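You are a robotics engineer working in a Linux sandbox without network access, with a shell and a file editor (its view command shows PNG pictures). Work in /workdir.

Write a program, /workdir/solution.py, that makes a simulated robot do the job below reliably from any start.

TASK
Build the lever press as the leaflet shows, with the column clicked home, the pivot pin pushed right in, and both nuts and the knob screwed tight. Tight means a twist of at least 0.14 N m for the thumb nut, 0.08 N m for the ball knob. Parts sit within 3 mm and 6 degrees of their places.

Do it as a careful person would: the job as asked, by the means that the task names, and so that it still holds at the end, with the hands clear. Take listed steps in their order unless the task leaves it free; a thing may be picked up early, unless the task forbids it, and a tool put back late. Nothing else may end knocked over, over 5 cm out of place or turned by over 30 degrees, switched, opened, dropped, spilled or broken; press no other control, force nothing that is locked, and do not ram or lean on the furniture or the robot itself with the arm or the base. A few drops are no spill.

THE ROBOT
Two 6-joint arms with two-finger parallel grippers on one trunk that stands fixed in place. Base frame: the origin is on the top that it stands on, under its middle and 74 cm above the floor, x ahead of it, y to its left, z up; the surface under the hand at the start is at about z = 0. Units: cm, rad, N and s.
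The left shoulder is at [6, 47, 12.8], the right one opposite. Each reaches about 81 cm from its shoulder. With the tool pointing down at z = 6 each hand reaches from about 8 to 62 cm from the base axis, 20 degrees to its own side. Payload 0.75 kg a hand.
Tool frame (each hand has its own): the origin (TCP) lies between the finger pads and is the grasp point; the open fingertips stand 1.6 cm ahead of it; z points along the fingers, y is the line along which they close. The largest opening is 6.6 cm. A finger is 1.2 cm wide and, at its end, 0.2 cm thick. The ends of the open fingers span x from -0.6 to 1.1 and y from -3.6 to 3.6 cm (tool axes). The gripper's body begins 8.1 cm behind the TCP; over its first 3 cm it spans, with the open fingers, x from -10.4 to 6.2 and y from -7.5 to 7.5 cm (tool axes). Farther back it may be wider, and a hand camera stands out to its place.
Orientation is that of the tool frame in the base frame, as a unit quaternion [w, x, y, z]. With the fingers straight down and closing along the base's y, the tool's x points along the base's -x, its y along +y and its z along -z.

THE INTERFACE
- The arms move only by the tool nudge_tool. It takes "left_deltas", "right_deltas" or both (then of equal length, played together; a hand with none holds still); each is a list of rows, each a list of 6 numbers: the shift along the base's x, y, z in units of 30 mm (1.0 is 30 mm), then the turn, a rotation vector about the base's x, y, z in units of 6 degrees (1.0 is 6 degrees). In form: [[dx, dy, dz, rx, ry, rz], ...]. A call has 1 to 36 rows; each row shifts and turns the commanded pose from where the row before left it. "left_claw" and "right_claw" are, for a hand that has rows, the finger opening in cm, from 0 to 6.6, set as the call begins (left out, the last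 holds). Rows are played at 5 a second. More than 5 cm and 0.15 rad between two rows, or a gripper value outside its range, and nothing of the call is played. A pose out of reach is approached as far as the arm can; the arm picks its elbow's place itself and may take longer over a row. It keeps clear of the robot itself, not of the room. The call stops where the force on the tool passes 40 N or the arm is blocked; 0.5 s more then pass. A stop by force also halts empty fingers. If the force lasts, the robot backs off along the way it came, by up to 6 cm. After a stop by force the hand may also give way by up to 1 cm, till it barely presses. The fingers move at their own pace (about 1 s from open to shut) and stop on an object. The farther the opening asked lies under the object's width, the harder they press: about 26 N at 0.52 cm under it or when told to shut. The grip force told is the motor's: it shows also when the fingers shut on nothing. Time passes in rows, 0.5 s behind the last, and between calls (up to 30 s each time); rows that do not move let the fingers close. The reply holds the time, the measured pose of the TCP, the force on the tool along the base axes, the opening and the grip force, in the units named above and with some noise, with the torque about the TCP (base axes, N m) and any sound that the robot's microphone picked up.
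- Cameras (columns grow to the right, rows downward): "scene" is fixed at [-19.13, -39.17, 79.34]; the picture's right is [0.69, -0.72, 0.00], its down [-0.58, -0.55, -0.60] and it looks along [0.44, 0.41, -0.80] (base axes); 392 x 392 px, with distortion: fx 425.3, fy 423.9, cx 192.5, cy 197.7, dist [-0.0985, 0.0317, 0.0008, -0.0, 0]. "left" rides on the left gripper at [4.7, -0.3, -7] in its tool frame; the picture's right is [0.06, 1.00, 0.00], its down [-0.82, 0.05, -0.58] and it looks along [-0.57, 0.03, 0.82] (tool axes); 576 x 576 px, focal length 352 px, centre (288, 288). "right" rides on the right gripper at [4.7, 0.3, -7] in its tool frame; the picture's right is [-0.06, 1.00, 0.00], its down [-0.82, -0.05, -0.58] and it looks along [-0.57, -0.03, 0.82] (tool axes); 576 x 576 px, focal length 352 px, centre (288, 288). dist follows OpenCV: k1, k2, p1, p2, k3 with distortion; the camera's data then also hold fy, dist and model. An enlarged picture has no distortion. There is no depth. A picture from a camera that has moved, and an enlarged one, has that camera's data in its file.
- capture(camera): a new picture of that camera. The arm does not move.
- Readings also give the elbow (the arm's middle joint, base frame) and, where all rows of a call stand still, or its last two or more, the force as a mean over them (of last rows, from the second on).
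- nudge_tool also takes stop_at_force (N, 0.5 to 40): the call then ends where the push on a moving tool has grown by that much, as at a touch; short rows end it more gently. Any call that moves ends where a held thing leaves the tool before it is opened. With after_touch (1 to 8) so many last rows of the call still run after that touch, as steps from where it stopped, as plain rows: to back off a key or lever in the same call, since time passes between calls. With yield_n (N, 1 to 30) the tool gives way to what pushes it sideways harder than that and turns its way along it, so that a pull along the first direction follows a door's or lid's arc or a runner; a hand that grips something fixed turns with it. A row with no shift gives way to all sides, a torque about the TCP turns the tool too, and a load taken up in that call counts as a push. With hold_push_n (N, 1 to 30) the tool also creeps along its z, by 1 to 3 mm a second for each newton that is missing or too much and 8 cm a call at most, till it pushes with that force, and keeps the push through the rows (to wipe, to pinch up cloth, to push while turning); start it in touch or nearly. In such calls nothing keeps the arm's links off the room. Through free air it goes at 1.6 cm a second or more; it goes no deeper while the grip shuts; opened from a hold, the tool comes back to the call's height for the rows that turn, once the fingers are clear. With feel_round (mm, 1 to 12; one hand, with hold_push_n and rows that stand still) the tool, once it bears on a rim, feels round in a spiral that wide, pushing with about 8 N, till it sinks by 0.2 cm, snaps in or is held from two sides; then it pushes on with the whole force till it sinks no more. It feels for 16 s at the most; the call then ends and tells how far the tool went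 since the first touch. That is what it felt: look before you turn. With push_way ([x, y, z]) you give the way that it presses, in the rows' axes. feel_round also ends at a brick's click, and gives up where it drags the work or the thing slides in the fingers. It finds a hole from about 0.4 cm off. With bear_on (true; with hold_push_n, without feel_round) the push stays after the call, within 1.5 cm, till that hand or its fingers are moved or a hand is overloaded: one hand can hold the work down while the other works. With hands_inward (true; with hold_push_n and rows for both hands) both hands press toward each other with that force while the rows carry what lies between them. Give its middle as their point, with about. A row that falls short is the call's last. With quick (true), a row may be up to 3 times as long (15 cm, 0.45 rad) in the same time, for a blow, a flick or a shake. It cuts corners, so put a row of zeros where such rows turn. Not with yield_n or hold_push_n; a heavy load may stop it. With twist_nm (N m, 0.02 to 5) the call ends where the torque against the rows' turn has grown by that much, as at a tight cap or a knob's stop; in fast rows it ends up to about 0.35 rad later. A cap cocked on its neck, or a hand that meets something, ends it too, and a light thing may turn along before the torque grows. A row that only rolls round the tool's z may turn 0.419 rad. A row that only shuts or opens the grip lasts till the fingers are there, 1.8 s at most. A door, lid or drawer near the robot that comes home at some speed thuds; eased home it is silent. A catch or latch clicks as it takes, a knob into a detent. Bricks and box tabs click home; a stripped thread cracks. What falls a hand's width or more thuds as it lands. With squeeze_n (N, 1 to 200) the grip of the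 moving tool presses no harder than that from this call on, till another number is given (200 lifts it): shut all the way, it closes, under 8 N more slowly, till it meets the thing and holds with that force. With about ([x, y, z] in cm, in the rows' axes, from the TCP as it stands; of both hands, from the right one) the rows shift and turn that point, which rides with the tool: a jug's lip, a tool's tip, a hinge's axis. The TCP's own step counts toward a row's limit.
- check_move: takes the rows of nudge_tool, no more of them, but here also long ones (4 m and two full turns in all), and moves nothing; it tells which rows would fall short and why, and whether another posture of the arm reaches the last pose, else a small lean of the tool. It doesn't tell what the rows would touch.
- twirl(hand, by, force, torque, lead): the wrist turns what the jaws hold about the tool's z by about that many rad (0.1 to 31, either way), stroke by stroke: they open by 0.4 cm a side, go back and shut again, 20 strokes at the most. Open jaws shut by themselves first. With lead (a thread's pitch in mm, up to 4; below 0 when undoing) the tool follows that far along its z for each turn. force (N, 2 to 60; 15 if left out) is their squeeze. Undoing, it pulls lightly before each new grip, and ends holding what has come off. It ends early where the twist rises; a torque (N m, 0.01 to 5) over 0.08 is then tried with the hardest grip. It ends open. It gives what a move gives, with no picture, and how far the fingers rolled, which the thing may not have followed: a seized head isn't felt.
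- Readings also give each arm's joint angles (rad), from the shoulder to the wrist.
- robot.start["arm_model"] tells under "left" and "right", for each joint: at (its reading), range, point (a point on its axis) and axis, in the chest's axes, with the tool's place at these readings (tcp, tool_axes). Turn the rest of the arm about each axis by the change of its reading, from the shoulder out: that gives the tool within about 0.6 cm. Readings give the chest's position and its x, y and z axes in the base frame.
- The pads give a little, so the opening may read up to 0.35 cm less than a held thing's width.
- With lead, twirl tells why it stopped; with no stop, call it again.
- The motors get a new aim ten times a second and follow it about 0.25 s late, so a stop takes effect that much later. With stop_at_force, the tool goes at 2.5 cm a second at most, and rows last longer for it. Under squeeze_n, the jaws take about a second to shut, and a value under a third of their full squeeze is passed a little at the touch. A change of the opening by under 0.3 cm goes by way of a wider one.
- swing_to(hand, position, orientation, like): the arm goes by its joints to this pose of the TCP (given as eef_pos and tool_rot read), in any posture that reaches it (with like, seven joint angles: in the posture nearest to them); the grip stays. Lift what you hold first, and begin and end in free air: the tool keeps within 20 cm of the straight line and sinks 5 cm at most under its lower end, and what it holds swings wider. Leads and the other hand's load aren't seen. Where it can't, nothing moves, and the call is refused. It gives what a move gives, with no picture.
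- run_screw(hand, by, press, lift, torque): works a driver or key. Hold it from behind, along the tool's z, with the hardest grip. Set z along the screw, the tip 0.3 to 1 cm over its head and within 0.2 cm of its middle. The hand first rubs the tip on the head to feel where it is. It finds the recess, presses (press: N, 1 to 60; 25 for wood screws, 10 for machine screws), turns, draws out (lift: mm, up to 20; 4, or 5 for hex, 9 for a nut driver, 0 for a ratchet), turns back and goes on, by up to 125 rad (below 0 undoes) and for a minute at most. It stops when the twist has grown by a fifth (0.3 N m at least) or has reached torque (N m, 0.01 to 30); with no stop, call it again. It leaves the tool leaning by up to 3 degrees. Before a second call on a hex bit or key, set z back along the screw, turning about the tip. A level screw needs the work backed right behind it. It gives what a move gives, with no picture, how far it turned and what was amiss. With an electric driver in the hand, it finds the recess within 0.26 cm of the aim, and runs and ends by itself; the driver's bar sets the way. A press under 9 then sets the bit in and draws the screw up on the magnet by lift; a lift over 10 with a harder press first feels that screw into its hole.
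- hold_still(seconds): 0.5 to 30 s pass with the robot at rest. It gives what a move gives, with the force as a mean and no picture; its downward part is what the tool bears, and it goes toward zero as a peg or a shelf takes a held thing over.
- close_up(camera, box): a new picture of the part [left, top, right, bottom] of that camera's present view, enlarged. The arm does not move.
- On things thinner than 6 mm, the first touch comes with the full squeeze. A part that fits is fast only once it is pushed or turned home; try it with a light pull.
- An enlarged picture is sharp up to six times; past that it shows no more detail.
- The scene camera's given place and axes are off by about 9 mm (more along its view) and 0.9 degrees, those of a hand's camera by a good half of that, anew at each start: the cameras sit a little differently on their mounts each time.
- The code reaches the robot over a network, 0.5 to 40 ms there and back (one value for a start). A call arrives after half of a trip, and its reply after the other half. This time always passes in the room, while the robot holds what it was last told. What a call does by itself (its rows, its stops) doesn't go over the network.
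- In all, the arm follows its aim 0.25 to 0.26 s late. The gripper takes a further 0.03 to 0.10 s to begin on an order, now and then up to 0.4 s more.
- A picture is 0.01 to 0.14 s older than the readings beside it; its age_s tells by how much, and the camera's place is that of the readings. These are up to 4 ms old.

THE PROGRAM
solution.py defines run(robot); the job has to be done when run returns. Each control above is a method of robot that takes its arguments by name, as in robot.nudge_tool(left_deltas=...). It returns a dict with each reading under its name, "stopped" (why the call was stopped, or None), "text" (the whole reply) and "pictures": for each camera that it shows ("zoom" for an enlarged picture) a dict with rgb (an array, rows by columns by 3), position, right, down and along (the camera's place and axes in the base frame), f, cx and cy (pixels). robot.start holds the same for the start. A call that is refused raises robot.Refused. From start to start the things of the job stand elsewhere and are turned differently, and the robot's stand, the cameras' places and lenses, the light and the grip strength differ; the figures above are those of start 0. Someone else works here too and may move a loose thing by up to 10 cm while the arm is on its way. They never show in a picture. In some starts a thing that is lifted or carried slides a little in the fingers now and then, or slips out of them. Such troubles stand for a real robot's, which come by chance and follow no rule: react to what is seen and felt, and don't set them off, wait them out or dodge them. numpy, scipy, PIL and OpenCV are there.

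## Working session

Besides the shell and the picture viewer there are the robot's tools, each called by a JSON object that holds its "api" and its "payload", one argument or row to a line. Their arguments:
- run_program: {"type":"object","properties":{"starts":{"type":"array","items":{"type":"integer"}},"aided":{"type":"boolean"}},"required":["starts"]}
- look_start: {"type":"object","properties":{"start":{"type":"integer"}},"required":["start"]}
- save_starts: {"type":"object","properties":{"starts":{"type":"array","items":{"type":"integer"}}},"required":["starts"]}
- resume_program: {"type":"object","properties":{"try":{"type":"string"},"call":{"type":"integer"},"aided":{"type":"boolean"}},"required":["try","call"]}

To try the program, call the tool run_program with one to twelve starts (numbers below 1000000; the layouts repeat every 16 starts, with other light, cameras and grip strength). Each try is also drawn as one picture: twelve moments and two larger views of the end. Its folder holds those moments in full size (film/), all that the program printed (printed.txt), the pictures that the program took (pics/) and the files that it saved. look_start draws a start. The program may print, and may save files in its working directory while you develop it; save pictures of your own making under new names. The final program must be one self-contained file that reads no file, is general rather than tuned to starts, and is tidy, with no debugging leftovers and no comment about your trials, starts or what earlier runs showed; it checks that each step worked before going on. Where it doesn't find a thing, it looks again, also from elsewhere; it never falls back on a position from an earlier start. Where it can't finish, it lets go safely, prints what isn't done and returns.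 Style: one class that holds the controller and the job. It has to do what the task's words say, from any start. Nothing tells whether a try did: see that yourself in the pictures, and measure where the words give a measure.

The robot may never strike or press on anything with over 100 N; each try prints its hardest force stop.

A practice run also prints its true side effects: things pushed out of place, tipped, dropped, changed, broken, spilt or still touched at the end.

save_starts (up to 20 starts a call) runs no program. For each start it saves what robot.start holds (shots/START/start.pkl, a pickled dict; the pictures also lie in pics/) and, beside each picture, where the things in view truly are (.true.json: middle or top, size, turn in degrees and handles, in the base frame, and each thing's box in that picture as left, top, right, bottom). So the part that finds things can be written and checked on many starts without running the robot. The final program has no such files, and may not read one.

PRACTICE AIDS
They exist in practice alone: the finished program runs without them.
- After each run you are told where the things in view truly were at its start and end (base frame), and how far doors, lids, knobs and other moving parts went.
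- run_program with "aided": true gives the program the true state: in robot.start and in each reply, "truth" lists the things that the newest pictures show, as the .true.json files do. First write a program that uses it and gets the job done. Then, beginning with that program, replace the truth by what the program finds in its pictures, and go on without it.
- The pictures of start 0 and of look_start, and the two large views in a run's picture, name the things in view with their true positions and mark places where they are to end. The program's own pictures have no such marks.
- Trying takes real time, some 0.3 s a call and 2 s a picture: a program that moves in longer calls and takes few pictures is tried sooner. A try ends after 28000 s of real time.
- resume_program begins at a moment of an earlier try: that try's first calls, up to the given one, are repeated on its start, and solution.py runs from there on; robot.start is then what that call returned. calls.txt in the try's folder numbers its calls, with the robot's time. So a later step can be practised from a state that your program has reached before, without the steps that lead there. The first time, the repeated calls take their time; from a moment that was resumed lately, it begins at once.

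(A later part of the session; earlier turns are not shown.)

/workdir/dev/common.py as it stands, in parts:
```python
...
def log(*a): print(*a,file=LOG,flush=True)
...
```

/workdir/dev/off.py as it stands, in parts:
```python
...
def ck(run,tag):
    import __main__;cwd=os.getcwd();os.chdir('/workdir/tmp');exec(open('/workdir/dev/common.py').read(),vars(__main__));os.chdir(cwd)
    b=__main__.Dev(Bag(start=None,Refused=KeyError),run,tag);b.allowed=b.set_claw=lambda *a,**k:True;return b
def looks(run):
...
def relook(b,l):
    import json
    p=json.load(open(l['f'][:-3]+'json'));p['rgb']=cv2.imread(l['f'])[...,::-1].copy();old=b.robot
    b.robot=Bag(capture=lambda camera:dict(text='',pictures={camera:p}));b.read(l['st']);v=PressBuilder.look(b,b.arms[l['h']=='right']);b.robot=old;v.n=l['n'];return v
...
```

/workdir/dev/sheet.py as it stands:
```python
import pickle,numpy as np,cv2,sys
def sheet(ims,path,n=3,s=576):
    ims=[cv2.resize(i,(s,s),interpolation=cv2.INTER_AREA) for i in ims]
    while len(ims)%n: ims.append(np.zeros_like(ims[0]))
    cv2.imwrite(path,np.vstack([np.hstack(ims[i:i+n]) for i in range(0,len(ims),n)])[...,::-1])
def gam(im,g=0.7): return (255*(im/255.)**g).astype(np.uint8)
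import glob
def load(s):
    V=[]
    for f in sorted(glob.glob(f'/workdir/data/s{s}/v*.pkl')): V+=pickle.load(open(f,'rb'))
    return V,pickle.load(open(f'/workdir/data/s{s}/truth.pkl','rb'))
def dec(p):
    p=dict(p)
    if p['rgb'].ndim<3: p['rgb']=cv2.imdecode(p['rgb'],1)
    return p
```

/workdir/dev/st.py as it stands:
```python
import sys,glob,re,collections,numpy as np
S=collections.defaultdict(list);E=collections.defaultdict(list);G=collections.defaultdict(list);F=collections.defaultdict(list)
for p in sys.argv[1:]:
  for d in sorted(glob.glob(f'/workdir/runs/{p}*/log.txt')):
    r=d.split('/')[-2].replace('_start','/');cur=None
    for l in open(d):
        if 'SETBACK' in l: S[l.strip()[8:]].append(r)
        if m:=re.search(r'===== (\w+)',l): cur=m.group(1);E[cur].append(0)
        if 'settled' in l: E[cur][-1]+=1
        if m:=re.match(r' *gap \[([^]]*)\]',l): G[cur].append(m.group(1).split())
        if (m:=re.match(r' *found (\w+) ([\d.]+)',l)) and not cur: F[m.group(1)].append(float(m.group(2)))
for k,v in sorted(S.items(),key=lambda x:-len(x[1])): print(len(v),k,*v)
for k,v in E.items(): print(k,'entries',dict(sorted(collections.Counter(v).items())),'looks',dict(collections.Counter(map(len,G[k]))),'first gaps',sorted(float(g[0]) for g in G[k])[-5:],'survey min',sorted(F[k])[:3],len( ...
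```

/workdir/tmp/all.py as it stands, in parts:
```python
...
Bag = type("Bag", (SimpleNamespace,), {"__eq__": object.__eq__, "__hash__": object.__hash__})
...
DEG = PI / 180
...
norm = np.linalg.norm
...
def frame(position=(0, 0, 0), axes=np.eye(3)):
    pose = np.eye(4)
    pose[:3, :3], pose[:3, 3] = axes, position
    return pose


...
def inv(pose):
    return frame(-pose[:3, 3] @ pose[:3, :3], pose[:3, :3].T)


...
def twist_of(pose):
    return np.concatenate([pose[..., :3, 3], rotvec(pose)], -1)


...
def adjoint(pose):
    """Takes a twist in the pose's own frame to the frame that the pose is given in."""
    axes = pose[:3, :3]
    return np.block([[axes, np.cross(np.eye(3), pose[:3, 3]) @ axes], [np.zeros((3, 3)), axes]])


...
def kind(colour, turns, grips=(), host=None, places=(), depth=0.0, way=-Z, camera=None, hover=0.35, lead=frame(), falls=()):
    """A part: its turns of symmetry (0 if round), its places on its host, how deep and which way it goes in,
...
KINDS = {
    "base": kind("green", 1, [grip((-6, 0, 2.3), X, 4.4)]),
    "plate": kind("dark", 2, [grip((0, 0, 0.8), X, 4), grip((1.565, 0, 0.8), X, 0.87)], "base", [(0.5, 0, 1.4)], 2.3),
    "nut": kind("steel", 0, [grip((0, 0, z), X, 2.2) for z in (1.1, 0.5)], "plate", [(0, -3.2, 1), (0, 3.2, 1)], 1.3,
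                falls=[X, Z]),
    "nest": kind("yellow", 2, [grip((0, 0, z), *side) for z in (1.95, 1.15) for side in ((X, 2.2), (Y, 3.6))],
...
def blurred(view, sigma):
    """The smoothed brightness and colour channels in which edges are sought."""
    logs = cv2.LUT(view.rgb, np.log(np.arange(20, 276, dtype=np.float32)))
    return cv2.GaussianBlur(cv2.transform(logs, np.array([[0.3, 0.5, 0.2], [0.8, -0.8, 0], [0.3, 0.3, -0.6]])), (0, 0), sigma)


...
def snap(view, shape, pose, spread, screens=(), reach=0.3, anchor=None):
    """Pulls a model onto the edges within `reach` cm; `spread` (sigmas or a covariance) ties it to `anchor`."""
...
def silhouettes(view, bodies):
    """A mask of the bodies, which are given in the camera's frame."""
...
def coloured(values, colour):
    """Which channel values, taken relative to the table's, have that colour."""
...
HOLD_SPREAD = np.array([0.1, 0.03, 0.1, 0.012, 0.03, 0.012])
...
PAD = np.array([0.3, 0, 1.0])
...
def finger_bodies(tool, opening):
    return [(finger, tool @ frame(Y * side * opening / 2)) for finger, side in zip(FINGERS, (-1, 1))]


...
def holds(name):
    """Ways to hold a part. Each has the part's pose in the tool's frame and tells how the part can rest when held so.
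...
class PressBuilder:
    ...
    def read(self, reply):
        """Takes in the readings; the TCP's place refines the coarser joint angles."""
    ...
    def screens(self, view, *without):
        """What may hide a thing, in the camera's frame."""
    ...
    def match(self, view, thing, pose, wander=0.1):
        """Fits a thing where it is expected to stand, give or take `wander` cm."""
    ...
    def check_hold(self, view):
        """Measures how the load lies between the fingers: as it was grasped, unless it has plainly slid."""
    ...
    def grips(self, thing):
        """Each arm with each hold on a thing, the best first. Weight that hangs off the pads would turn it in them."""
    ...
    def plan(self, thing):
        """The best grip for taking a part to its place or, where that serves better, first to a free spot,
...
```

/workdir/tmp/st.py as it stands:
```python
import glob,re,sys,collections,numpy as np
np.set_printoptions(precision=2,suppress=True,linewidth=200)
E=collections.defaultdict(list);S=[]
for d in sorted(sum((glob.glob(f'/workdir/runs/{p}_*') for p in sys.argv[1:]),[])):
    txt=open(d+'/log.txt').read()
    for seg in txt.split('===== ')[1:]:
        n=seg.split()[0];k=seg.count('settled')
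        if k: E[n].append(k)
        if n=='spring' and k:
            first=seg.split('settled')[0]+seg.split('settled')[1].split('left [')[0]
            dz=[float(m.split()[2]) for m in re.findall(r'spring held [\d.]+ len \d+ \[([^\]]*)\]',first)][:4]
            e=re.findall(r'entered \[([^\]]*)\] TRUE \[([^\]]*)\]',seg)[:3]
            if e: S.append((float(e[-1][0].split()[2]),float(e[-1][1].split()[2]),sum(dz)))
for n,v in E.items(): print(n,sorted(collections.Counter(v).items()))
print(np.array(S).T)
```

```bash
cd /workdir && awk '/===== guard/{p=1} /CHECKPOINT guard/{p=0} p' runs/075_start1815/log.txt | grep "guard held\|=====\|SLID" | cut -c1-110 | head -32; cat dev/vs.py
```

```text
   ===== guard right 2.9 (1, 0) False False
  fit#427 guard held 0.65 len 21 [0.02 0.03 0.01] [ 0.47 -0.56 -0.2 ]
  fit#430 guard held 0.70 len 21 [ 0.   -0.01 -0.02] [-0.2   0.01  0.09]
  fit#433 guard held 0.70 len 21 [-0.03 -0.02 -0.  ] [-0.24  0.32 -0.13]
   SLID TRUE [ 0.06 -0.06  0.8 ] yaw -180 tilt 2 z [2.1, 8.2] base [14.9, -4.1] 43 0
  fit#439 guard held 0.80 len 13 [-4.62  0.14  3.98] [ 0.59 90.1   0.13]
  fit#443 guard held 0.51 len 13 [-0.08 -0.05 -0.05] [-0.36  0.29 -0.23]
   SLID TRUE [ 9.18 -5.82 -1.4 ] yaw -13 tilt 0 z [0.0, 6.0] base [14.9, -4.1] 43 0
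  fit#453 guard held 0.58 len 22 [ 4.5  -0.12  4.45] [ -0.32 -85.17  -1.14]
   SLID TRUE [ 8.76 -8.17  1.7 ] yaw -163 tilt 6 z [3.0, 9.2] base [14.9, -4.1] 43 0
  fit#456 guard held 0.76 len 12 [3.98 0.04 0.18] [  0.22 -34.45   0.05]
  fit#461 guard held 0.68 len 12 [-0.02  0.01 -0.12] [ 0.05  0.24 -0.1 ]
   ===== guard right 16.7 (2, -60) [ 0.  0.  1. 32.  0. -0.] False
  fit#509 guard held 0.82 len 19 [ 0.02  0.02 -0.09] [ 0.18 -0.67 -0.24]
  fit#513 guard held 0.85 len 19 [-0.04  0.01 -0.02] [0.07 0.28 0.12]
   ===== guard left 1.0 (0, 0) False False
   SLID TRUE [ 8.71 -8.53  2.9 ] yaw -132 tilt 0 z [4.3, 10.3] base [14.9, -4.1] 43 0
  fit#557 guard held 0.73 len 17 [-0.   -1.39 -0.11] [-17.43   0.38   0.37]
  fit#561 guard held 0.62 len 12 [-0.01  0.01 -0.  ] [ 0.13  0.01 -0.06]
  fit#564 guard held 0.64 len 12 [ 0.01 -0.01 -0.  ] [-0.13 -0.13  0.3 ]
  fit#572 guard held 0.64 len 12 [-0.    0.02  0.01] [ 0.28 -0.03 -0.21]
  fit#575 guard held 0.64 len 12 [-0.    0.07 -0.04] [ 0.94 -0.07 -0.31]
  fit#578 guard held 0.64 len 12 [ 0.   -0.    0.01] [-0.04 -0.01 -0.02]
  fit#581 guard held 0.64 len 12 [0.   0.01 0.01] [0.12 0.   0.14]
   ===== guard left 2.7 (0, 8) False False
   ===== guard right 1.3 (0, 0) False False
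  fit#704 guard held 0.54 len 17 [ 0.03  0.06 -0.03] [ 0.98  0.05 -0.24]
  fit#708 guard held 0.56 len 17 [-0.02 -0.    0.09] [-0.2   0.59 -0.35]
  fit#711 guard held 0.59 len 17 [ 0.   -0.11 -0.05] [-1.12 -0.08 -0.15]
  fit#719 guard held 0.59 len 15 [0.03 0.02 0.01] [-0.09 -0.31 -0.52]
  fit#723 guard held 0.54 len 16 [-0.04  0.03 -0.01] [0.05 0.28 0.46]
  fit#726 guard held 0.61 len 16 [-0.01  0.    0.04] [1.24 0.11 0.16]
import sys,glob;sys.path.insert(0,'/workdir/dev')
from sheet import *
d=sorted(glob.glob(f'/workdir/runs/{sys.argv[1]}*'))[-1];lo,hi=int(sys.argv[2]),int(sys.argv[3])
F=[f for f in sorted(glob.glob(d+'/v*.jpg')) if lo<=int(f[-8:-4])<=hi]
n=int(sys.argv[4]) if len(sys.argv)>4 else min(len(F),3)
sheet([cv2.imread(f)[...,::-1] for f in F],'/workdir/tmp/a.png',n,int(sys.argv[5]) if len(sys.argv)>5 else min(576,1500//n))
```

```bash
cd /workdir && python3 - <<'E'
import sys;sys.path.insert(0,'/workdir/dev')
from sheet import *
d='/workdir/runs/075_start1815'
sheet([cv2.imread(f'{d}/v{n:04d}.jpg')[...,::-1] for n in (433,439,456,557,561,708)],'/workdir/tmp/a.png',3,480)
E
cat src/c_vision.py | sed -n 1,175p
```

```text
# ---------------------------------------------------------------- fitting models to pictures

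def lens_of(picture):
    return Bag(f=picture["f"], centre=np.array([picture["cx"], picture["cy"]]) - 0.5, size=np.array(np.shape(picture["rgb"])[1::-1]))


@lru_cache(maxsize=10)
def blurred(view, sigma):
    """The smoothed brightness and colour channels in which edges are sought."""
    logs = cv2.LUT(view.rgb, np.log(np.arange(20, 276, dtype=np.float32)))
    return cv2.GaussianBlur(cv2.transform(logs, np.array([[0.3, 0.5, 0.2], [0.8, -0.8, 0], [0.3, 0.3, -0.6]])), (0, 0), sigma)


def project(view, points):
    return view.centre + view.f * points[..., :2] / np.maximum(points[..., 2:], 0.1)


def rays(view, pixels):
    flat = (np.asarray(pixels, float) - view.centre) / view.f
    return np.concatenate([flat, np.ones_like(flat[..., :1])], -1)


def sample(image, pixels):
    pixels = np.asarray(pixels, np.float32)
    return cv2.remap(image, pixels[..., 0], pixels[..., 1], cv2.INTER_LINEAR, borderMode=cv2.BORDER_REPLICATE)


def screened(points, screens):
    """Which points (camera frame) lie behind one of the screens, each a shape with its pose."""
    result = np.zeros(len(points), bool)
    ways = unit(points)
    for shape, pose in screens:
        middle = carry(pose, shape.middle)
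        near = ~result & (norm(np.cross(ways, middle), axis=1) < shape.radius)
        if near.any():
            back = inv(pose)
            result[near] = hides(shape, carry(back, points[near]), back[:3, 3])
    return result


def outline(view, shape, pose, screens=(), most=500):
    """The model's edge points that show in the picture, with their directions and weights."""
    eye = inv(pose)[:3, 3]
    if shape.ball:
        middle, radius = shape.ball
        way, distance = unit(eye - middle), norm(eye - middle)
        ring = lathe(0, 0, (0, 1), sides=72) @ rot(swing(Z, way)).T
        points = middle + way * radius ** 2 / distance + ring * radius * np.sqrt(max(1 - (radius / distance) ** 2, 0.01))
        along, weight, rim = np.cross(way, ring), np.full(72, radius * PI / 36), np.ones(72, bool)
        keep = points[:, 2] > 0
    else:
        edges = shape.edges
        rim = ((eye - edges[:, :3]) * edges[:, 6:9]).sum(1) * ((eye - edges[:, :3]) * edges[:, 9:12]).sum(1) < 0
        points, along, weight = edges[:, :3], edges[:, 3:6], np.where(rim, 1, edges[:, 15]) * edges[:, 16]
        keep = weight > 0
        screens = [(shape, pose), *screens]
    seen = carry(pose, points)
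    pixels = project(view, seen)
    keep = np.flatnonzero(keep & (seen[:, 2] > 1) & ((pixels > 3) & (pixels < view.size - 4)).all(1))
    stride = len(keep) // (2 * most) + 1
    keep = keep[::stride]
    keep = keep[~screened(seen[keep], screens)]
    slant = norm(np.cross(unit(points[keep] - eye), along[keep]), axis=1)
    return Bag(points=points[keep], along=along[keep], weight=weight[keep] * slant * stride, rim=rim[keep])


def trace(view, line, pose):
    """Pixels and normals of an outline, and how a twist of the model moves it along the normals."""
    points, along = carry(pose, line.points), line.along @ pose[:3, :3].T
    flat = points[:, :2] / points[:, 2:]
    normals = unit(along[:, :2] - flat * along[:, 2:])[:, ::-1] * [1, -1]
    shift = np.column_stack([normals, -(normals * flat).sum(1)]) * view.f / points[:, 2:] @ pose[:3, :3]
    return project(view, points), normals, np.hstack([shift, np.cross(line.points, shift)])


def saturate(contrast):
    return contrast ** 2 / (contrast ** 2 + 0.035 ** 2) * (0.7 + 0.3 * contrast / (contrast + 0.15))


def edge_candidates(view, pixels, normals, reach, sigma):
    """Offsets and strengths of the best edges along each normal."""
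    offsets = np.arange(-reach - 2, reach + 3, dtype=float)
    lines = pixels[:, None] + offsets[:, None] * normals[:, None]
    beside = normals[:, None, ::-1] * [1, -1] * sigma * 1.5
    profile = sum(sample(blurred(view, sigma), lines + k * beside) for k in (-1, 0, 1)) / 3
    slope = norm(profile[:, 2:] - profile[:, :-2], axis=2) * 1.25 * np.hypot(sigma, 1)
    before, here, after = slope[:, :-2], slope[:, 1:-1], slope[:, 2:]
    peak = np.where((here > before) & (here >= after), here, 0)
    place = offsets[2:-2] + np.clip(0.5 * (after - before) / np.maximum(2 * here - before - after, 1e-9), -0.5, 0.5)
    best = np.argsort(-peak, axis=1)[:, :5]
    return np.take_along_axis(place, best, 1), saturate(np.take_along_axis(peak, best, 1))


def edge_maps(view, low, high, shrink):
    """Edge strength in eight directions over a window of the picture, one cell per `shrink` pixels."""
    grid = np.stack(np.meshgrid(np.arange(low[0] - 1, high[0] + 1), np.arange(low[1] - 1, high[1] + 1)), -1) * shrink
    sigma = round(0.3 + 0.45 * shrink, 1)
    patch = sample(blurred(view, sigma), grid)
    gain = 1.25 * np.hypot(sigma, 1) / shrink
    dx, dy = (patch[1:-1, 2:] - patch[1:-1, :-2]) * gain, (patch[2:, 1:-1] - patch[:-2, 1:-1]) * gain
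    xx, xy, yy = (dx * dx).sum(2), (dx * dy).sum(2), (dy * dy).sum(2)
    strength = saturate(np.sqrt(xx + yy))
    maps = []
    for angle in np.arange(8) * PI / 8:
        c, s = np.cos(angle), np.sin(angle)
        maps.append(strength * (((c * c * xx + 2 * c * s * xy + s * s * yy) / (xx + yy + 1e-9)) ** 4 - 0.15))
    return np.array(maps, np.float32)


def slide(view, shape, poses, reach, screens=(), count=3):
    """Slides each pose's outline over the picture by up to `reach` cm and returns the best matches."""
    distance = carry(poses[0], shape.middle)[2]
    scale = view.f / distance
    shrink = max(1, round(max(scale * reach / 24, scale * shape.radius / 70)))
    cells = int(scale * reach / shrink) + 1
    traces = []
    for pose in poses:
        line = outline(view, shape, pose, screens, 130)
        if len(line.points) > 8:
            pixels, normals, _ = trace(view, line, pose)
            bins = np.round(np.arctan2(normals[:, 1], normals[:, 0]) * 8 / PI).astype(int) % 8
            traces.append((pose, np.round(pixels / shrink).astype(int), bins, line.weight / line.weight.sum()))
    if not traces:
        return []
    every = np.vstack([t[1] for t in traces])
    low = every.min(0) - cells
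    maps = edge_maps(view, low, every.max(0) + cells + 1, shrink)
    windows = np.lib.stride_tricks.sliding_window_view(maps, (2 * cells + 1,) * 2, (1, 2))
    found = []
    for pose, pixels, bins, weight in traces:
        corner = pixels - cells - low
        score = np.tensordot(weight.astype(np.float32), windows[bins, corner[:, 1], corner[:, 0]], 1)
        peaks = np.argwhere(score == cv2.dilate(score, np.ones((5, 5))))
        middle = carry(pose, shape.middle)
        for row, column in peaks[np.argsort(-score[tuple(peaks.T)])[:count]]:
            offset = np.array([column - cells, row - cells, 0]) * shrink * middle[2] / view.f
            found.append((score[row, column], frame(offset) @ pose))
    return [pose for _, pose in sorted(found, key=lambda f: -f[0])[:count]]


def snap(view, shape, pose, spread, screens=(), reach=0.3, anchor=None):
    """Pulls a model onto the edges within `reach` cm; `spread` (sigmas or a covariance) ties it to `anchor`."""
    anchor = pose if anchor is None else anchor
    spread = np.asarray(spread, float)
    tie = np.linalg.inv(spread) if spread.ndim == 2 else np.diag(spread ** -2)
    scale = view.f / max(carry(pose, shape.middle)[2], 3)
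    fine = np.hypot(0.6, 0.012 * scale)
    widths = np.geomspace(max(reach * scale / 2, 1.5 * fine), fine, 9)
    for stage in (widths[:3], widths[3:6], widths[6:]):
        line = outline(view, shape, pose, screens)
        if len(line.points) < 8:
            return Bag(pose=pose, information=np.zeros((6, 6)), score=0.0, length=0.0)
        pixels, normals, jacobian = trace(view, line, pose)
        places, strengths = edge_candidates(view, pixels, normals, int(2.5 * stage[0]) + 2, 1.6 if scale > 70 else 0.8)
        base, change = twist_of(inv(anchor) @ pose), np.zeros(6)
        for width in np.repeat(stage, 3):
            odds = strengths * np.exp(-0.5 * ((places - (jacobian @ change)[:, None]) / width) ** 2)
            share = odds * strengths / (odds.sum(1, keepdims=True) + 0.1) * line.weight[:, None] * 2 / (width * fine)
            information = jacobian.T * share.sum(1) @ jacobian
            change = np.linalg.solve(information + tie, jacobian.T @ (share * places).sum(1) - tie @ base)
        pose = pose @ step(change)
    miss = places - (jacobian @ change)[:, None]
    odds = strengths * np.exp(-0.5 * (miss / (1.5 * fine)) ** 2)
    return Bag(pose=pose, information=information, score=odds.max(1) @ line.weight / line.weight.sum(),
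               length=line.weight.sum(), checked=False)


def tempered(fit):
    """A fit's information, allowing for small faults of the model."""
    eye = inv(fit.pose)[:3, 3]
    faults = np.diag([0.02] * 3 + [0.006] * 3) ** 2
    faults[:3, :3] += np.outer(eye, eye) * 0.008 ** 2
    return np.linalg.solve(np.eye(6) + fit.information @ faults, fit.information)
```

View /workdir/tmp/a.png

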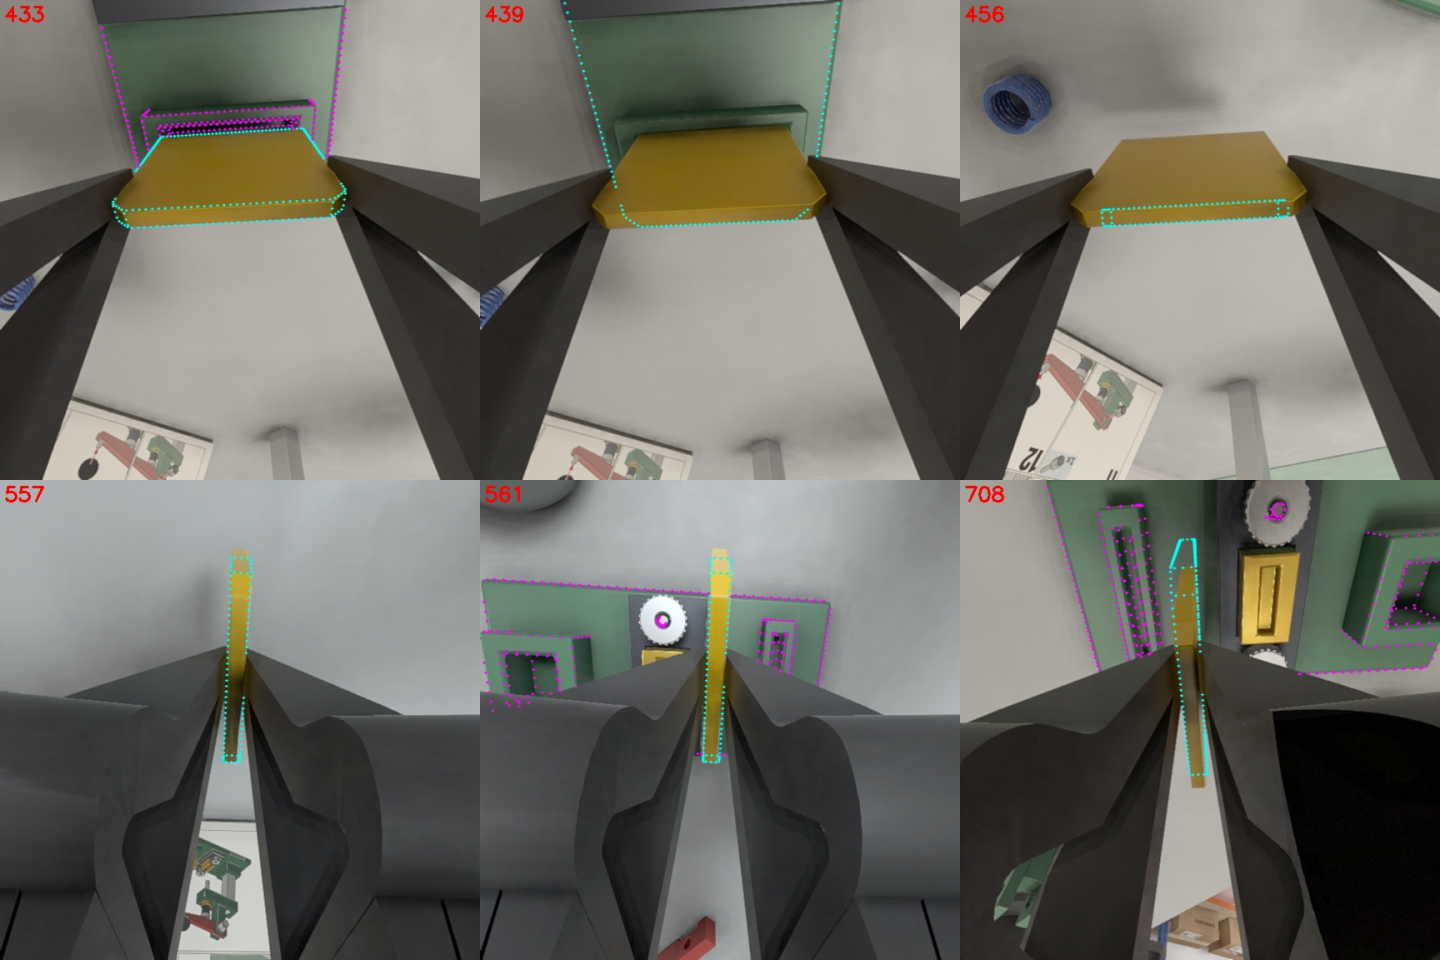

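```bash
cd /workdir && cat > dev/sl.py <<'E'
import glob,re,sys,numpy as np
n=0
for f in sorted(sum((glob.glob(f'/workdir/runs/{p}*/log.txt') for p in sys.argv[1:]),[])):
    L=open(f).read().split('\n');prev='';plan=''
    for i,l in enumerate(L):
        if '=====' in l: prev='first';plan=re.search(r'\(.*?\)',l);plan=plan and plan.group(0).replace(' ','')
        if ' held ' in l:
            n+=1;m=re.match(r'  fit#(\d+) (\w+) held (\S+) len (\d+) \[(.*?)\] \[(.*?)\]',l)
            if not m: continue
            if L[i-1].startswith('   SLID'):
                t=re.search(r'tilt (\d+)',L[i-1])
                print(f.split('/')[-2].replace('_start',':'),m[1],m[2],plan,prev,'->',m[3],m[4],'rot %.0f'%np.linalg.norm(np.array(m[6].split(),float)),'T',t and t[1])
            prev=m[3]+'/'+m[4]
print(n)
E
python3 dev/sl.py 062 063 065 072 075 | column -c 200; sed -n 175,254p src/c_vision.py | head -50
```

```text
    return np.linalg.solve(np.eye(6) + fit.information @ faults, fit.information)


def level_spread(pose, shift, spin, lean=0.0):
    """The covariance of a thing that may slide and spin on the level, and lean."""
    up = np.outer(pose[2, :3], pose[2, :3])
    return np.block([[(np.eye(3) - up) * shift ** 2 + up * (0.01 + 8 * lean) ** 2, 0 * up],
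                     [0 * up, np.eye(3) * (0.002 + lean) ** 2 + up * spin ** 2]])


def along_ray(pose, point, eye, height):
    """Shifts a pose along the line of sight until one of its points is at that height."""
    way = carry(pose, point) - eye
    return frame(way * ((height - eye[2]) / min(way[2], -0.1) - 1)) @ pose


def grounded(shape, pose, down, eye):
    """The nearest pose that rests on the table and looks the same from the eye."""
    axes = rot(swing(pose[:3, :3] @ down, -Z)) @ pose[:3, :3]
    level = frame(carry(pose, shape.middle) - axes @ shape.middle, axes)
    return along_ray(level, shape.middle, eye, ((shape.corners - shape.middle) @ down).max())


def half_turned(shape, pose):
    middle = carry(pose, shape.middle)
    return frame(middle, rot(Z * PI)) @ frame(-middle) @ pose


def flat_side(balls):
    """The way that the knob's flat faces, given views with the ball's middle in each: where its dark hole shows,
    or where a cap is missing from its outline. If neither shows, the knob stands on it."""
    ways = unit(np.random.default_rng(0).normal(size=(4000, 3)))
    score = np.zeros(len(ways))
    for view, middle in balls:
        local, light = ways @ view.eye[:3, :3], blurred(view, 0.8)[..., 0]
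        facing, across = -local @ unit(middle), unit(np.cross(local, middle))
        ring = lathe(0, 0, (0, 1), sides=12)[:, :2] @ np.stack([across, np.cross(local, across)], 1)
        hole, face = (sample(light, project(view, middle + 1.22 * local[:, None] + radius * ring)) for radius in (0.3, 0.62))
        score += (facing > 0.25) * (np.clip(np.quantile(face, 0.25, axis=1) - hole.mean(1), -0.1, 0.6) - 0.12)
        within, cap, beyond = sample(light, project(view, middle + local[:, None] * [[1.1], [1.35], [1.65]])).T
        score += (abs(facing - 0.08) < 0.2) * np.clip(0.3 * (abs(cap - within) - abs(cap - beyond)) - 0.05, -0.2, 0.2)
    return unit(ways[np.argsort(score)[-3:]].sum(0)) if score.max() > 0.13 else -Z


def silhouettes(view, bodies):
    """A mask of the bodies, which are given in the camera's frame."""
    mask = np.zeros(view.size[::-1], np.uint8)
    for shape, pose in bodies:
        for solid in shape.solids:
            points = carry(pose, solid)bash: column: command not found
Exception ignored on flushing sys.stdout:
BrokenPipeError: [Errno 32] Broken pipe
```

```bash
cd /workdir && python3 dev/sl.py 062 063 065 072 073 074 075 | paste - - | cut -c1-170; sed -n 225,254p src/c_vision.py
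```

```text
062:48 543 guard (1,-8) 0.72/22 -> 0.74 21 rot 1 T 1	062:54 85 plate (0,8) first -> 0.85 88 rot 23 T 23
062:57 514 guard (0,0) 0.62/19 -> 0.68 19 rot 0 T 0	062:57 529 guard (0,0) 0.63/19 -> 0.71 17 rot 5 T 1
063:52 1047 lever (0,0) 0.87/37 -> 0.88 33 rot 11 T 5	063:55 741 lever (0,0) 0.75/38 -> 0.69 31 rot 24 T 8
063:58 474 guard (0,0) first -> 0.74 13 rot 6 T 0	063:58 538 guard (0,0) first -> 0.64 18 rot 60 T 15
063:58 579 guard (0,30) 0.55/17 -> 0.76 19 rot 33 T 59	063:58 666 guard (0,-8) 0.52/13 -> 0.69 17 rot 9 T 9
063:58 995 lever (1,80) 0.72/30 -> 0.79 30 rot 1 T 1	063:60 381 nest (0,8) 0.66/39 -> 0.64 38 rot 11 T 1
063:60 406 nest (0,8) 0.58/39 -> 0.64 37 rot 26 T 26	063:61 686 bush (0,8) first -> 0.30 27 rot 8 T 2
065:111 816 ram (0,-8) first -> 0.75 15 rot 4 T 4	065:69 834 head (0,16) 0.76/73 -> 0.79 74 rot 3 T 4
065:69 1315 pin (0,16) 0.61/16 -> 0.64 17 rot 3 T 79	065:69 1319 pin (0,16) 0.64/17 -> 0.64 15 rot 16 T 75
065:70 155 plate (0,8) first -> 0.80 87 rot 18 T 18	065:70 915 spring (0,0) 0.74/15 -> 0.74 14 rot 3 T 9
065:80 1081 head (0,0) 0.77/66 -> 0.26 34 rot 43 T 74	065:81 801 lever (0,-8) 0.79/24 -> 0.76 24 rot 4 T 12
065:82 358 guard (0,0) 0.62/18 -> 0.76 17 rot 1 T 0	065:82 712 lever (0,8) 0.86/37 -> 0.82 23 rot 3 T 12
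065:83 721 spring (0,8) 0.72/15 -> 0.81 10 rot 81 T 2	065:83 733 spring (0,8) 0.81/10 -> 0.63 15 rot 78 T 19
065:83 795 spring (0,100) first -> 0.83 9 rot 27 T 1	072:1601 853 lever (0,0) 0.82/24 -> 0.79 22 rot 4 T 11
072:1606 119 plate (10.4,-30) first -> 0.67 26 rot 32 T 20	072:1606 124 plate (10.4,-30) 0.67/26 -> 0.85 10 rot 2 T 56
072:1610 756 spring (0,0) 0.70/14 -> 0.76 11 rot 68 T 0	072:1610 764 spring (0,0) 0.76/11 -> 0.62 14 rot 74 T 22
072:1610 953 lever (0,8) 0.69/26 -> 0.79 26 rot 3 T 4	073:1602 1777 lever (1,80) 0.26/24 -> 0.38 26 rot 16 T 1
073:1604 783 column (0,0) 0.73/25 -> 0.74 25 rot 0 T 0	073:1604 1677 lever (1,80) first -> 0.64 41 rot 5 T 90
073:1605 948 guard (1,-16) first -> 0.78 23 rot 1 T 45	073:1605 1408 ram (0,-50) first -> 0.82 16 rot 1 T 84
073:1605 1510 lever (0,0) 0.80/23 -> 0.83 22 rot 2 T 4	073:1609 1118 guard (0,8) 0.70/17 -> 0.76 17 rot 3 T 83
073:1609 1252 guard (0,0) 0.77/18 -> 0.76 17 rot 1 T 89	073:1609 1396 guard (0,-16) 0.66/18 -> 0.76 17 rot 7 T 94
073:1609 1498 guard (0,-8) 0.67/18 -> 0.77 17 rot 2 T 90	073:1611 705 guard (0,-8) first -> 0.76 9 rot 3 T 0
074:1795 279 lever (1,-70) 0.84/28 -> 0.53 23 rot 35 T 60	074:1795 283 lever (1,-70) 0.53/23 -> 0.56 18 rot 10 T 68
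074:1800 272 lever (1,-70) 0.82/27 -> 0.83 22 rot 2 T 1	074:1803 245 lever (0,-150) 0.83/28 -> 0.76 22 rot 8 T 5
075:1808 1004 ram (0,-16) first -> 0.75 16 rot 2 T 0	075:1810 808 lever (0,8) 0.70/24 -> 0.75 24 rot 2 T 2
075:1811 352 nut (0,0) 0.73/14 -> 0.78 14 rot 9 T 8	075:1811 933 lever (0,0) 0.78/25 -> 0.73 25 rot 4 T 4
075:1814 155 plate (0,8) first -> 0.76 88 rot 25 T 25	075:1814 187 plate (0,8) 0.76/88 -> 0.79 82 rot 17 T 17
075:1814 1185 lever (0,16) first -> 0.36 21 rot 63 T 90	075:1814 1331 lever (1,80) first -> 0.74 34 rot 1 T 90
075:1815 439 guard (1,0) 0.70/21 -> 0.80 13 rot 90 T 2	075:1815 453 guard (1,0) 0.51/13 -> 0.58 22 rot 85 T 0
075:1815 456 guard (1,0) 0.58/22 -> 0.76 12 rot 34 T 6	075:1815 557 guard (0,0) first -> 0.73 17 rot 17 T 0
075:1815 790 guard (0,0) 0.66/17 -> 0.52 19 rot 8 T 8	075:1820 462 nest (0,8) 0.68/39 -> 0.72 38 rot 15 T 15
4609	
            front, behind = points[points[:, 2] > 1], points[points[:, 2] <= 1]
            if len(front):
                cuts = [front + (point - front) * (front[:, 2:] - 1) / (front[:, 2:] - point[2]) for point in behind]
                cv2.fillConvexPoly(mask, cv2.convexHull(project(view, np.vstack([front, *cuts])).astype(np.int32)), 1)
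    return mask


def coloured(values, colour):
    """Which channel values, taken relative to the table's, have that colour."""
    depth, hue = norm(values[..., 1:], axis=-1), np.arctan2(values[..., 2], values[..., 1]) / DEG % 360
    if colour == "steel":
        return depth < 0.15
    if colour == "dark":
        return (depth < 0.17) & (values[..., 0] < -0.3)
    low, high, least = {"red": (5, 36, 0.2), "wood": (46, 64, 0.18), "yellow": (62, 88, 0.22),
                        "green": (155, 200, 0.1), "blue": (225, 262, 0.17)}[colour]
    return (hue > low) & (hue < high) & (depth > least)


def blobs(view, table, colour, free):
    """Middles and areas (pixels) of the patches of that colour within a mask; grey things show by their edges."""
    values = blurred(view, 0.8) - table
    mask = coloured(values, colour) & free
    if colour in ("steel", "dark"):
        sharp = abs(values[..., 0] - cv2.GaussianBlur(values[..., 0], (0, 0), 2.0))
        edgy = ((cv2.GaussianBlur(sharp, (0, 0), 1.0) > 0.016) & free).astype(np.uint8)
        mask &= cv2.morphologyEx(edgy, cv2.MORPH_CLOSE, np.ones((21, 21))) > 0
    mask = cv2.morphologyEx(mask.astype(np.uint8), cv2.MORPH_CLOSE, np.ones((5, 5)))
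    _, _, stats, middles = cv2.connectedComponentsWithStats(mask)
    return middles[1:], stats[1:, cv2.CC_STAT_AREA]
```

```bash
cd /workdir && cat > dev/gs.py <<'E'
import glob,re,sys,collections,numpy as np
name=sys.argv[1];C=collections.defaultdict(list)
for f in sorted(sum((glob.glob(f'/workdir/runs/{p}*/log.txt') for p in sys.argv[2:]),[])):
    for blk in open(f).read().split('===== ')[1:]:
        if not blk.startswith(name) or 'False False' not in blk.split('\n')[0] or 'DROP' in blk: continue
        m=re.search(r'\((.*?), (.*?)\)',blk);sb=re.search(r'SETBACK (.*)',blk)
        y=[float(x.split()[1]) for x in re.findall(r'settled .*? TRUE \[(.*?)\]',blk)]
        C[m[1]].append(f"{f.split('/')[-2].split('start')[1]}/{m[2]}:{len(y)}"+(f"({y[0]:+.1f})" if y and abs(y[0])>.14 else '')+('!'+sb[1].split(name)[-1][:10] if sb else ''))
for k,v in sorted(C.items()): print(k,len(v),*v)
E
python3 dev/gs.py guard 05 06 07; python3 dev/st.py 062 063 065 072 075 2>&1 | cut -c1-200 | head -50
```

```text
0 66 35/0:1 37/0:2(-0.2) 38/0:1 40/0:1 41/0:1 42/0:1 46/0:1 47/0:1 34/0:1 39/0:1 44/0:2(+0.3) 53/0:1 54/0:1 56/0:1 57/0:2! is not ho 55/0:1 58/0:1! is not ho 58/30:0! has slid  58/-30:0! is not wh 58/-8:2(+0.4) 59/0:1 60/0:1 62/0:1 63/0:1 64/0:1 65/0:1 104/0:1 111/0:1 66/0:1 69/0:1 70/0:1 72/0:1 73/0:1 81/0:1 82/0:1(+0.2) 1601/0:1 1603/0:1 1606/0:1 1610/0:1 1614/0:1 1602/0:1 1604/0:1 1609/0:1! sticks on 1609/-8:2! sticks on 1609/8:1(+0.3)! sticks on 1609/-8:2(+0.2)! sticks on 1609/0:4(+0.3)! sticks on 1609/8:1(-0.2)! sticks on 1609/-16:2! sticks on 1609/-8:3! sticks on 1609/0:3! is not ho 1611/-8:1 1612/0:1 1615/0:2 1809/0:1 1810/0:1 1813/0:1 1814/0:4(-0.3) 1815/0:1(+0.3)! is not ho 1815/8:0! 1815/0:5(+0.9)! would not 1815/-8:1 1820/0:1 1822/0:1 1823/0:5! would not 1823/-8:2(+0.2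)
1 23 32/-8:1 33/0:1 45/-8:1 36/8:1 48/-8:1 49/0:1 51/0:1 50/0:1 52/-8:1 61/-8:1 67/0:1 68/8:1 80/-16:1 83/0:1 1600/-16:1 1605/-16:1 1607/0:1 1613/-8:1 1808/-8:1 1811/0:2 1812/-8:1 1815/0:1! has slid  1821/-8:1
9 the fingers missed the bush 062/36 062/36 062/36 062/36 062/36 062/36 062/36 062/36 062/36
9 the knob is not home 062/39 062/39 062/57 062/57 062/57 062/57 062/57 062/57 062/57
6 the nut slipped out of the fingers 062/34 062/36 062/57 063/63 065/80 075/1812
6 the nut is not where it was 062/43 063/59 063/62 065/69 065/73 075/1810
6 the plate is not where it was 065/69 065/82 072/1606 072/1614 075/1814 075/1820
5 the lever slipped out of the fingers 063/55 063/55 063/58 065/69 075/1814
5 the ram is not where it was 065/111 065/111 065/111 065/111 065/111
3 the nest slipped out of the fingers 062/43 063/65 072/1603
3 there is no grip that takes the nest to its place 062/43 062/43 062/43
3 the knob is not where it was 062/53 075/1809 075/1815
3 the guard is not home 062/57 063/58 075/1815
3 the bush slipped out of the fingers 063/61 063/61 065/70
3 the column slipped out of the fingers 063/62 075/1814 075/1821
3 the nut has slid in the fingers 065/69 065/73 075/1811
3 there is no grip that takes the lever to its place 075/1813 075/1813 075/1813
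2 the pin is not where it was 062/44 075/1812
2 the plate has slid in the fingers 062/54 065/70
2 the knob has slid in the fingers 062/54 072/1614
2 the guard has slid in the fingers 063/58 075/1815
2 the guard is not where it was 063/58 075/1815
2 the nest is not where it was 063/60 075/1821
2 the ram slipped out of the fingers 063/65 075/1823
2 the right arm has no clear way 065/69 065/69
2 the spring would not go in 065/72 072/1614
2 the spring has slid in the fingers 065/83 072/1610
2 the left arm was stopped on its way 075/1814 075/1814
2 the guard would not go in 075/1815 075/1823
1 the bush is not home 062/36
1 the bush is not where it was 062/56
1 the lever has slid in the fingers 063/52
1 the pin slipped out of the fingers 063/52
1 the lever has turned in the fingers 063/55
1 the guard has turned in the fingers 063/58
1 the nest has slid in the fingers 063/60
1 the fingers missed the pin 063/65
1 the head slipped out of the fingers 065/80
1 the lever is not home 075/1813
1 the lever sticks in the fork 075/1814
1 the fingers missed the guard 075/1815
1 the nest has turned in the fingers 075/1820
plate entries {0: 24, 1: 52, 2: 1} looks {1: 53} first gaps [0.11, 0.12, 0.13, 0.14, 0.15] survey min [0.56, 0.58, 0.59] 53
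nut entries {0: 68, 1: 107} looks {1: 107, 2: 1} first gaps [0.14, 0.14, 0.16, 0.19, inf] survey min [0.59, 0.59, 0.6] 106
nest entries {0: 14, 1: 53, 2: 1} looks {1: 53, 2: 1} first gaps [0.11, 0.12, 0.13, 0.14, 0.23] survey min [0.57, 0.58, 0.58] 53
guard entries {0: 6, 1: 49, 2: 5, 4: 1, 5: 2} looks {1: 53, 2: 4, 3: 3} first gaps [0.19, 0.27, 1.19, inf, inf] survey min [] 0
column entries {0: 21, 1: 52} looks {1: 52} first gaps [0.14, 0.14, 0.15, 0.2, 0.21] survey min [0.56, 0.56, 0.58] 53
head entries {0: 33, 1: 47, 2: 5} looks {1: 52} first gaps [0.06, 0.1, 0.14, 0.14, 0.16] survey min [0.61, 0.63, 0.63] 53
bush entries {0: 18, 1: 52} looks {1: 51, 2: 1} first gaps [0.08, 0.12, 0.15, 0.16, 0.17] survey min [0.54, 0.54, 0.55] 53
spring entries {0: 12, 1: 48, 2: 3, 5: 2} looks {1: 52, 2: 1} first gaps [0.08, 0.1, 0.12, 0.14, 0.2] survey min [0.58, 0.58, 0.62] 53
ram entries {0: 11, 1: 49, 2: 2} looks {1: 51} first gaps [0.04, 0.04, 0.04, 0.05, 0.05] survey min [] 0
lever entries {0: 15, 1: 52, 4: 1} looks {1: 53, 3: 2} first gaps [0.11, 0.12, 0.12, inf, inf] survey min [0.63, 0.65, 0.67] 53
```

```bash
cd /workdir && cat > dev/hb.py <<'E'
# benchmark cases for check_hold: (run, look number, part, arm, rank, tilt, was SLID, true tilt)
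exec(open('/workdir/dev/off.py').read())
import re
def cases(*prefixes):
    for f in sorted(sum((glob.glob(f'/workdir/runs/{p}*/log.txt') for p in prefixes),[])):
        run=f.split('/')[-2]
        for blk in open(f).read().split('===== ')[1:]:
            m=re.match(r'(\w+) (\w+) \S+ \((.*?), (.*?)\)',blk)
            if not m: continue
            L=blk.split('\n')
            for i,l in enumerate(L):
                h=re.match(r'  fit#(\d+) (\w+) held (\S+) len (\d+)',l)
                if h:
                    s=L[i-1].startswith('   SLID');t=re.search(r'tilt (\d+)',L[i-1])
                    yield Bag(run=run,n=int(h[1]),name=m[1],arm=m[2],rank=float(m[3]),tilt=int(m[4]),slid=s,true=t and t[1],score=float(h[3]))
                    if s: break
_C={}
def stage(c):
    if c.run not in _C: _C.clear();_C[c.run]={l['n']:l for l in looks(c.run)[1]}
    tag=c.name if os.path.exists(f'/workdir/runs/{c.run}/ck_{c.name}.pkl') else 'end'
    b=ck(c.run,tag);a=b.arms[c.arm=='right'];t=b.named[c.name];a.load,t.pose,t.host=t,None,None
    v=relook(b,_C[c.run][c.n]);b.note=lambda *a:None;b.true=lambda t:''
    rank=c.rank
    if c.name=='guard' and rank<2 and KINDS['guard'].grips[0].width>1 and int(c.run[:3])<76: rank=1-rank
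    H=[h.pose for h in holds(c.name) if abs(h.rank-rank)<.01 and h.tilt==c.tilt];back=inv(a.mount);sc=b.screens(v,t)
    def local(h):
        lever=adjoint(inv(h)@frame(PAD));return snap(v,t.shape,back@h,lever*HOLD_SPREAD**2@lever.T,sc,0.2,back@h)
    if not H: return None
    h=max(H,key=lambda h:local(h).score);f=local(h);a.grasp=h;a.hold=a.mount@f.pose
    return b,a,t,v,f
E
cat > tmp/t4.py <<'E'
exec(open('/workdir/dev/hb.py').read())
out=[]
for c in cases('062','063','065','072','073','074','075'):
    if c.slid and not(c.run=='073_start1609') and (s:=stage(c)):
        b,a,t,v,f=s;g=a.grasp;b.check_hold(v);d=twist_of(frame(-PAD)@a.hold@inv(g)@frame(PAD))
        f2=snap(v,t.shape,inv(a.mount)@a.hold,[.01]*3+[.002]*3,b.screens(v,t),0.05)
        M=coloured(blurred(v,.8)-a.table,t.kind.colour);free=silhouettes(v,finger_bodies(inv(a.mount),v.opening))==0
        S=[(silhouettes(v,[(t.shape,p)])>0)&free for p in (f.pose,f2.pose)];ag=[((s&M).sum()-(s&~M).sum())/max(S[0].sum(),1) for s in S]
        out.append(f"{c.run[:3]}:{c.run[9:]} {c.name} {f.score:.2f}/{f.length:.0f}>{f2.score:.2f}/{f2.length:.0f} d{norm(d[:3]):.1f} r{norm(d[3:])/DEG:.0f} T{c.true} ag {ag[0]:.2f}>{ag[1]:.2f}"+' S'*(a.grasp is not g))
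for i in range(0,len(out),2): print(*(o.ljust(75) for o in out[i:i+2]))
E
python3 tmp/t4.py
```

```text
Traceback (most recent call last):
  File "/workdir/tmp/t4.py", line 5, in <module>
    b,a,t,v,f=s;g=a.grasp;b.check_hold(v);d=twist_of(frame(-PAD)@a.hold@inv(g)@frame(PAD))
                          ~~~~~~~~~~~~^^^
  File "/workdir/tmp/all.py", line 1418, in check_hold
    fit = snap(view, thing.shape, back @ arm.hold, lever * HOLD_SPREAD ** 2 @ lever.T, screens, 0.2, back @ arm.grasp)
                     ^^^^^^^^^^^
AttributeError: 'NoneType' object has no attribute 'shape'
```

```bash
cd /workdir && sed -i "s/    if not H: return None/    if not H or v.arm is not a: return None/" dev/hb.py && python3 tmp/t4.py
```

```text
062:48 guard 0.59/22>0.74/21 d0.5 r0 T1 ag 0.73>0.86 S                      062:54 plate 0.54/84>0.85/88 d0.1 r23 T23 ag 0.79>0.91 S                   
062:57 guard 0.68/19>0.68/19 d0.3 r1 T0 ag 0.57>0.57                        063:52 lever 0.67/31>0.57/19 d0.4 r0 T5 ag 0.75>0.77                       
063:55 lever 0.51/21>0.55/23 d0.1 r3 T8 ag 0.81>0.88                        063:58 guard 0.56/13>0.62/11 d0.2 r16 T0 ag 0.81>0.74 S                    
063:58 guard 0.46/13>0.64/19 d0.7 r60 T15 ag 0.54>0.66 S                    063:58 guard 0.55/17>0.75/14 d1.5 r33 T59 ag 0.65>0.87 S                   
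063:58 guard 0.53/13>0.70/17 d0.5 r9 T9 ag 0.27>0.40 S                      063:58 lever 0.34/19>0.40/18 d0.1 r2 T1 ag 0.30>0.35                       
063:60 nest 0.53/39>0.57/31 d0.2 r11 T1 ag 0.36>0.46 S                      063:61 bush 0.23/25>0.34/24 d0.9 r14 T2 ag -0.27>-0.06 S                   
065:111 ram 0.45/15>0.74/15 d0.3 r4 T4 ag 0.59>0.63 S                       065:69 head 0.48/72>0.47/72 d0.1 r4 T4 ag 0.76>0.78                        
065:69 pin 0.46/12>0.62/12 d0.8 r2 T79 ag 0.82>0.79 S                       065:70 plate 0.52/87>0.80/87 d0.1 r18 T18 ag 0.77>0.85                     
065:70 spring 0.62/15>0.63/15 d0.1 r3 T9 ag 0.61>0.62                       065:80 head 0.15/54>0.22/43 d2.0 r12 T74 ag 0.12>0.21 S                    
065:81 lever 0.77/22>0.77/22 d0.1 r3 T12 ag 0.90>0.91                       065:82 guard 0.68/16>0.67/16 d0.2 r2 T0 ag 0.68>0.65                       
065:82 lever 0.82/23>0.81/23 d0.1 r3 T12 ag 0.88>0.87                       065:83 spring 0.59/14>0.63/5 d0.3 r79 T2 ag 0.35>-0.21 S                   
065:83 spring 0.63/9>0.83/4 d0.2 r26 T1 ag 0.21>0.49 S                      072:1601 lever 0.72/16>0.73/16 d0.1 r3 T11 ag 0.97>0.98                    
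072:1606 plate 0.19/56>0.26/9 d2.2 r32 T20 ag 0.20>-0.09 S                  072:1610 spring 0.66/14>0.65/14 d0.1 r2 T0 ag 0.30>0.30                    
072:1610 lever 0.76/27>0.76/25 d0.1 r1 T4 ag 0.89>0.89                      073:1602 lever 0.39/25>0.49/24 d0.4 r4 T1 ag 0.47>0.49                     
073:1604 column 0.73/25>0.73/25 d0.2 r0 T0 ag 0.90>0.90                     073:1604 lever 0.54/39>0.72/38 d0.3 r4 T90 ag 0.64>0.68                    
073:1605 guard 0.77/23>0.78/23 d0.1 r1 T45 ag 0.97>0.97                     073:1605 ram 0.65/15>0.81/16 d1.0 r1 T84 ag 1.00>0.97 S                    
073:1605 lever 0.71/17>0.70/17 d0.3 r0 T4 ag 0.88>0.89                      073:1611 guard 0.59/13>0.76/9 d0.6 r3 T0 ag 0.86>0.82 S                    
074:1795 lever 0.39/20>0.54/20 d0.2 r6 T60 ag 0.69>0.72                     075:1808 ram 0.71/16>0.72/16 d0.1 r2 T0 ag 0.59>0.59                       
075:1810 lever 0.66/24>0.67/24 d0.3 r2 T2 ag 0.86>0.86                      075:1811 nut 0.66/14>0.78/14 d0.2 r10 T8 ag 1.00>0.99 S                    
075:1811 lever 0.63/19>0.76/17 d0.4 r10 T4 ag 0.93>0.97 S                   075:1814 plate 0.43/84>0.76/88 d0.1 r25 T25 ag 0.64>0.78 S                 
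075:1814 lever 0.13/17>0.37/21 d5.5 r59 T90 ag -1.00>-0.38 S                075:1814 lever 0.58/34>0.74/34 d0.5 r1 T90 ag 0.69>0.73 S                  
075:1815 guard 0.62/15>0.74/13 d0.5 r88 T2 ag 0.91>-0.96 S                  075:1815 guard 0.58/13>0.66/11 d0.2 r18 T0 ag 0.63>0.64 S                  
075:1815 guard 0.38/18>0.55/17 d1.1 r5 T8 ag -0.01>0.39 S                   075:1820 nest 0.63/37>0.72/38 d0.2 r10 T15 ag 0.70>0.70 S                  
```

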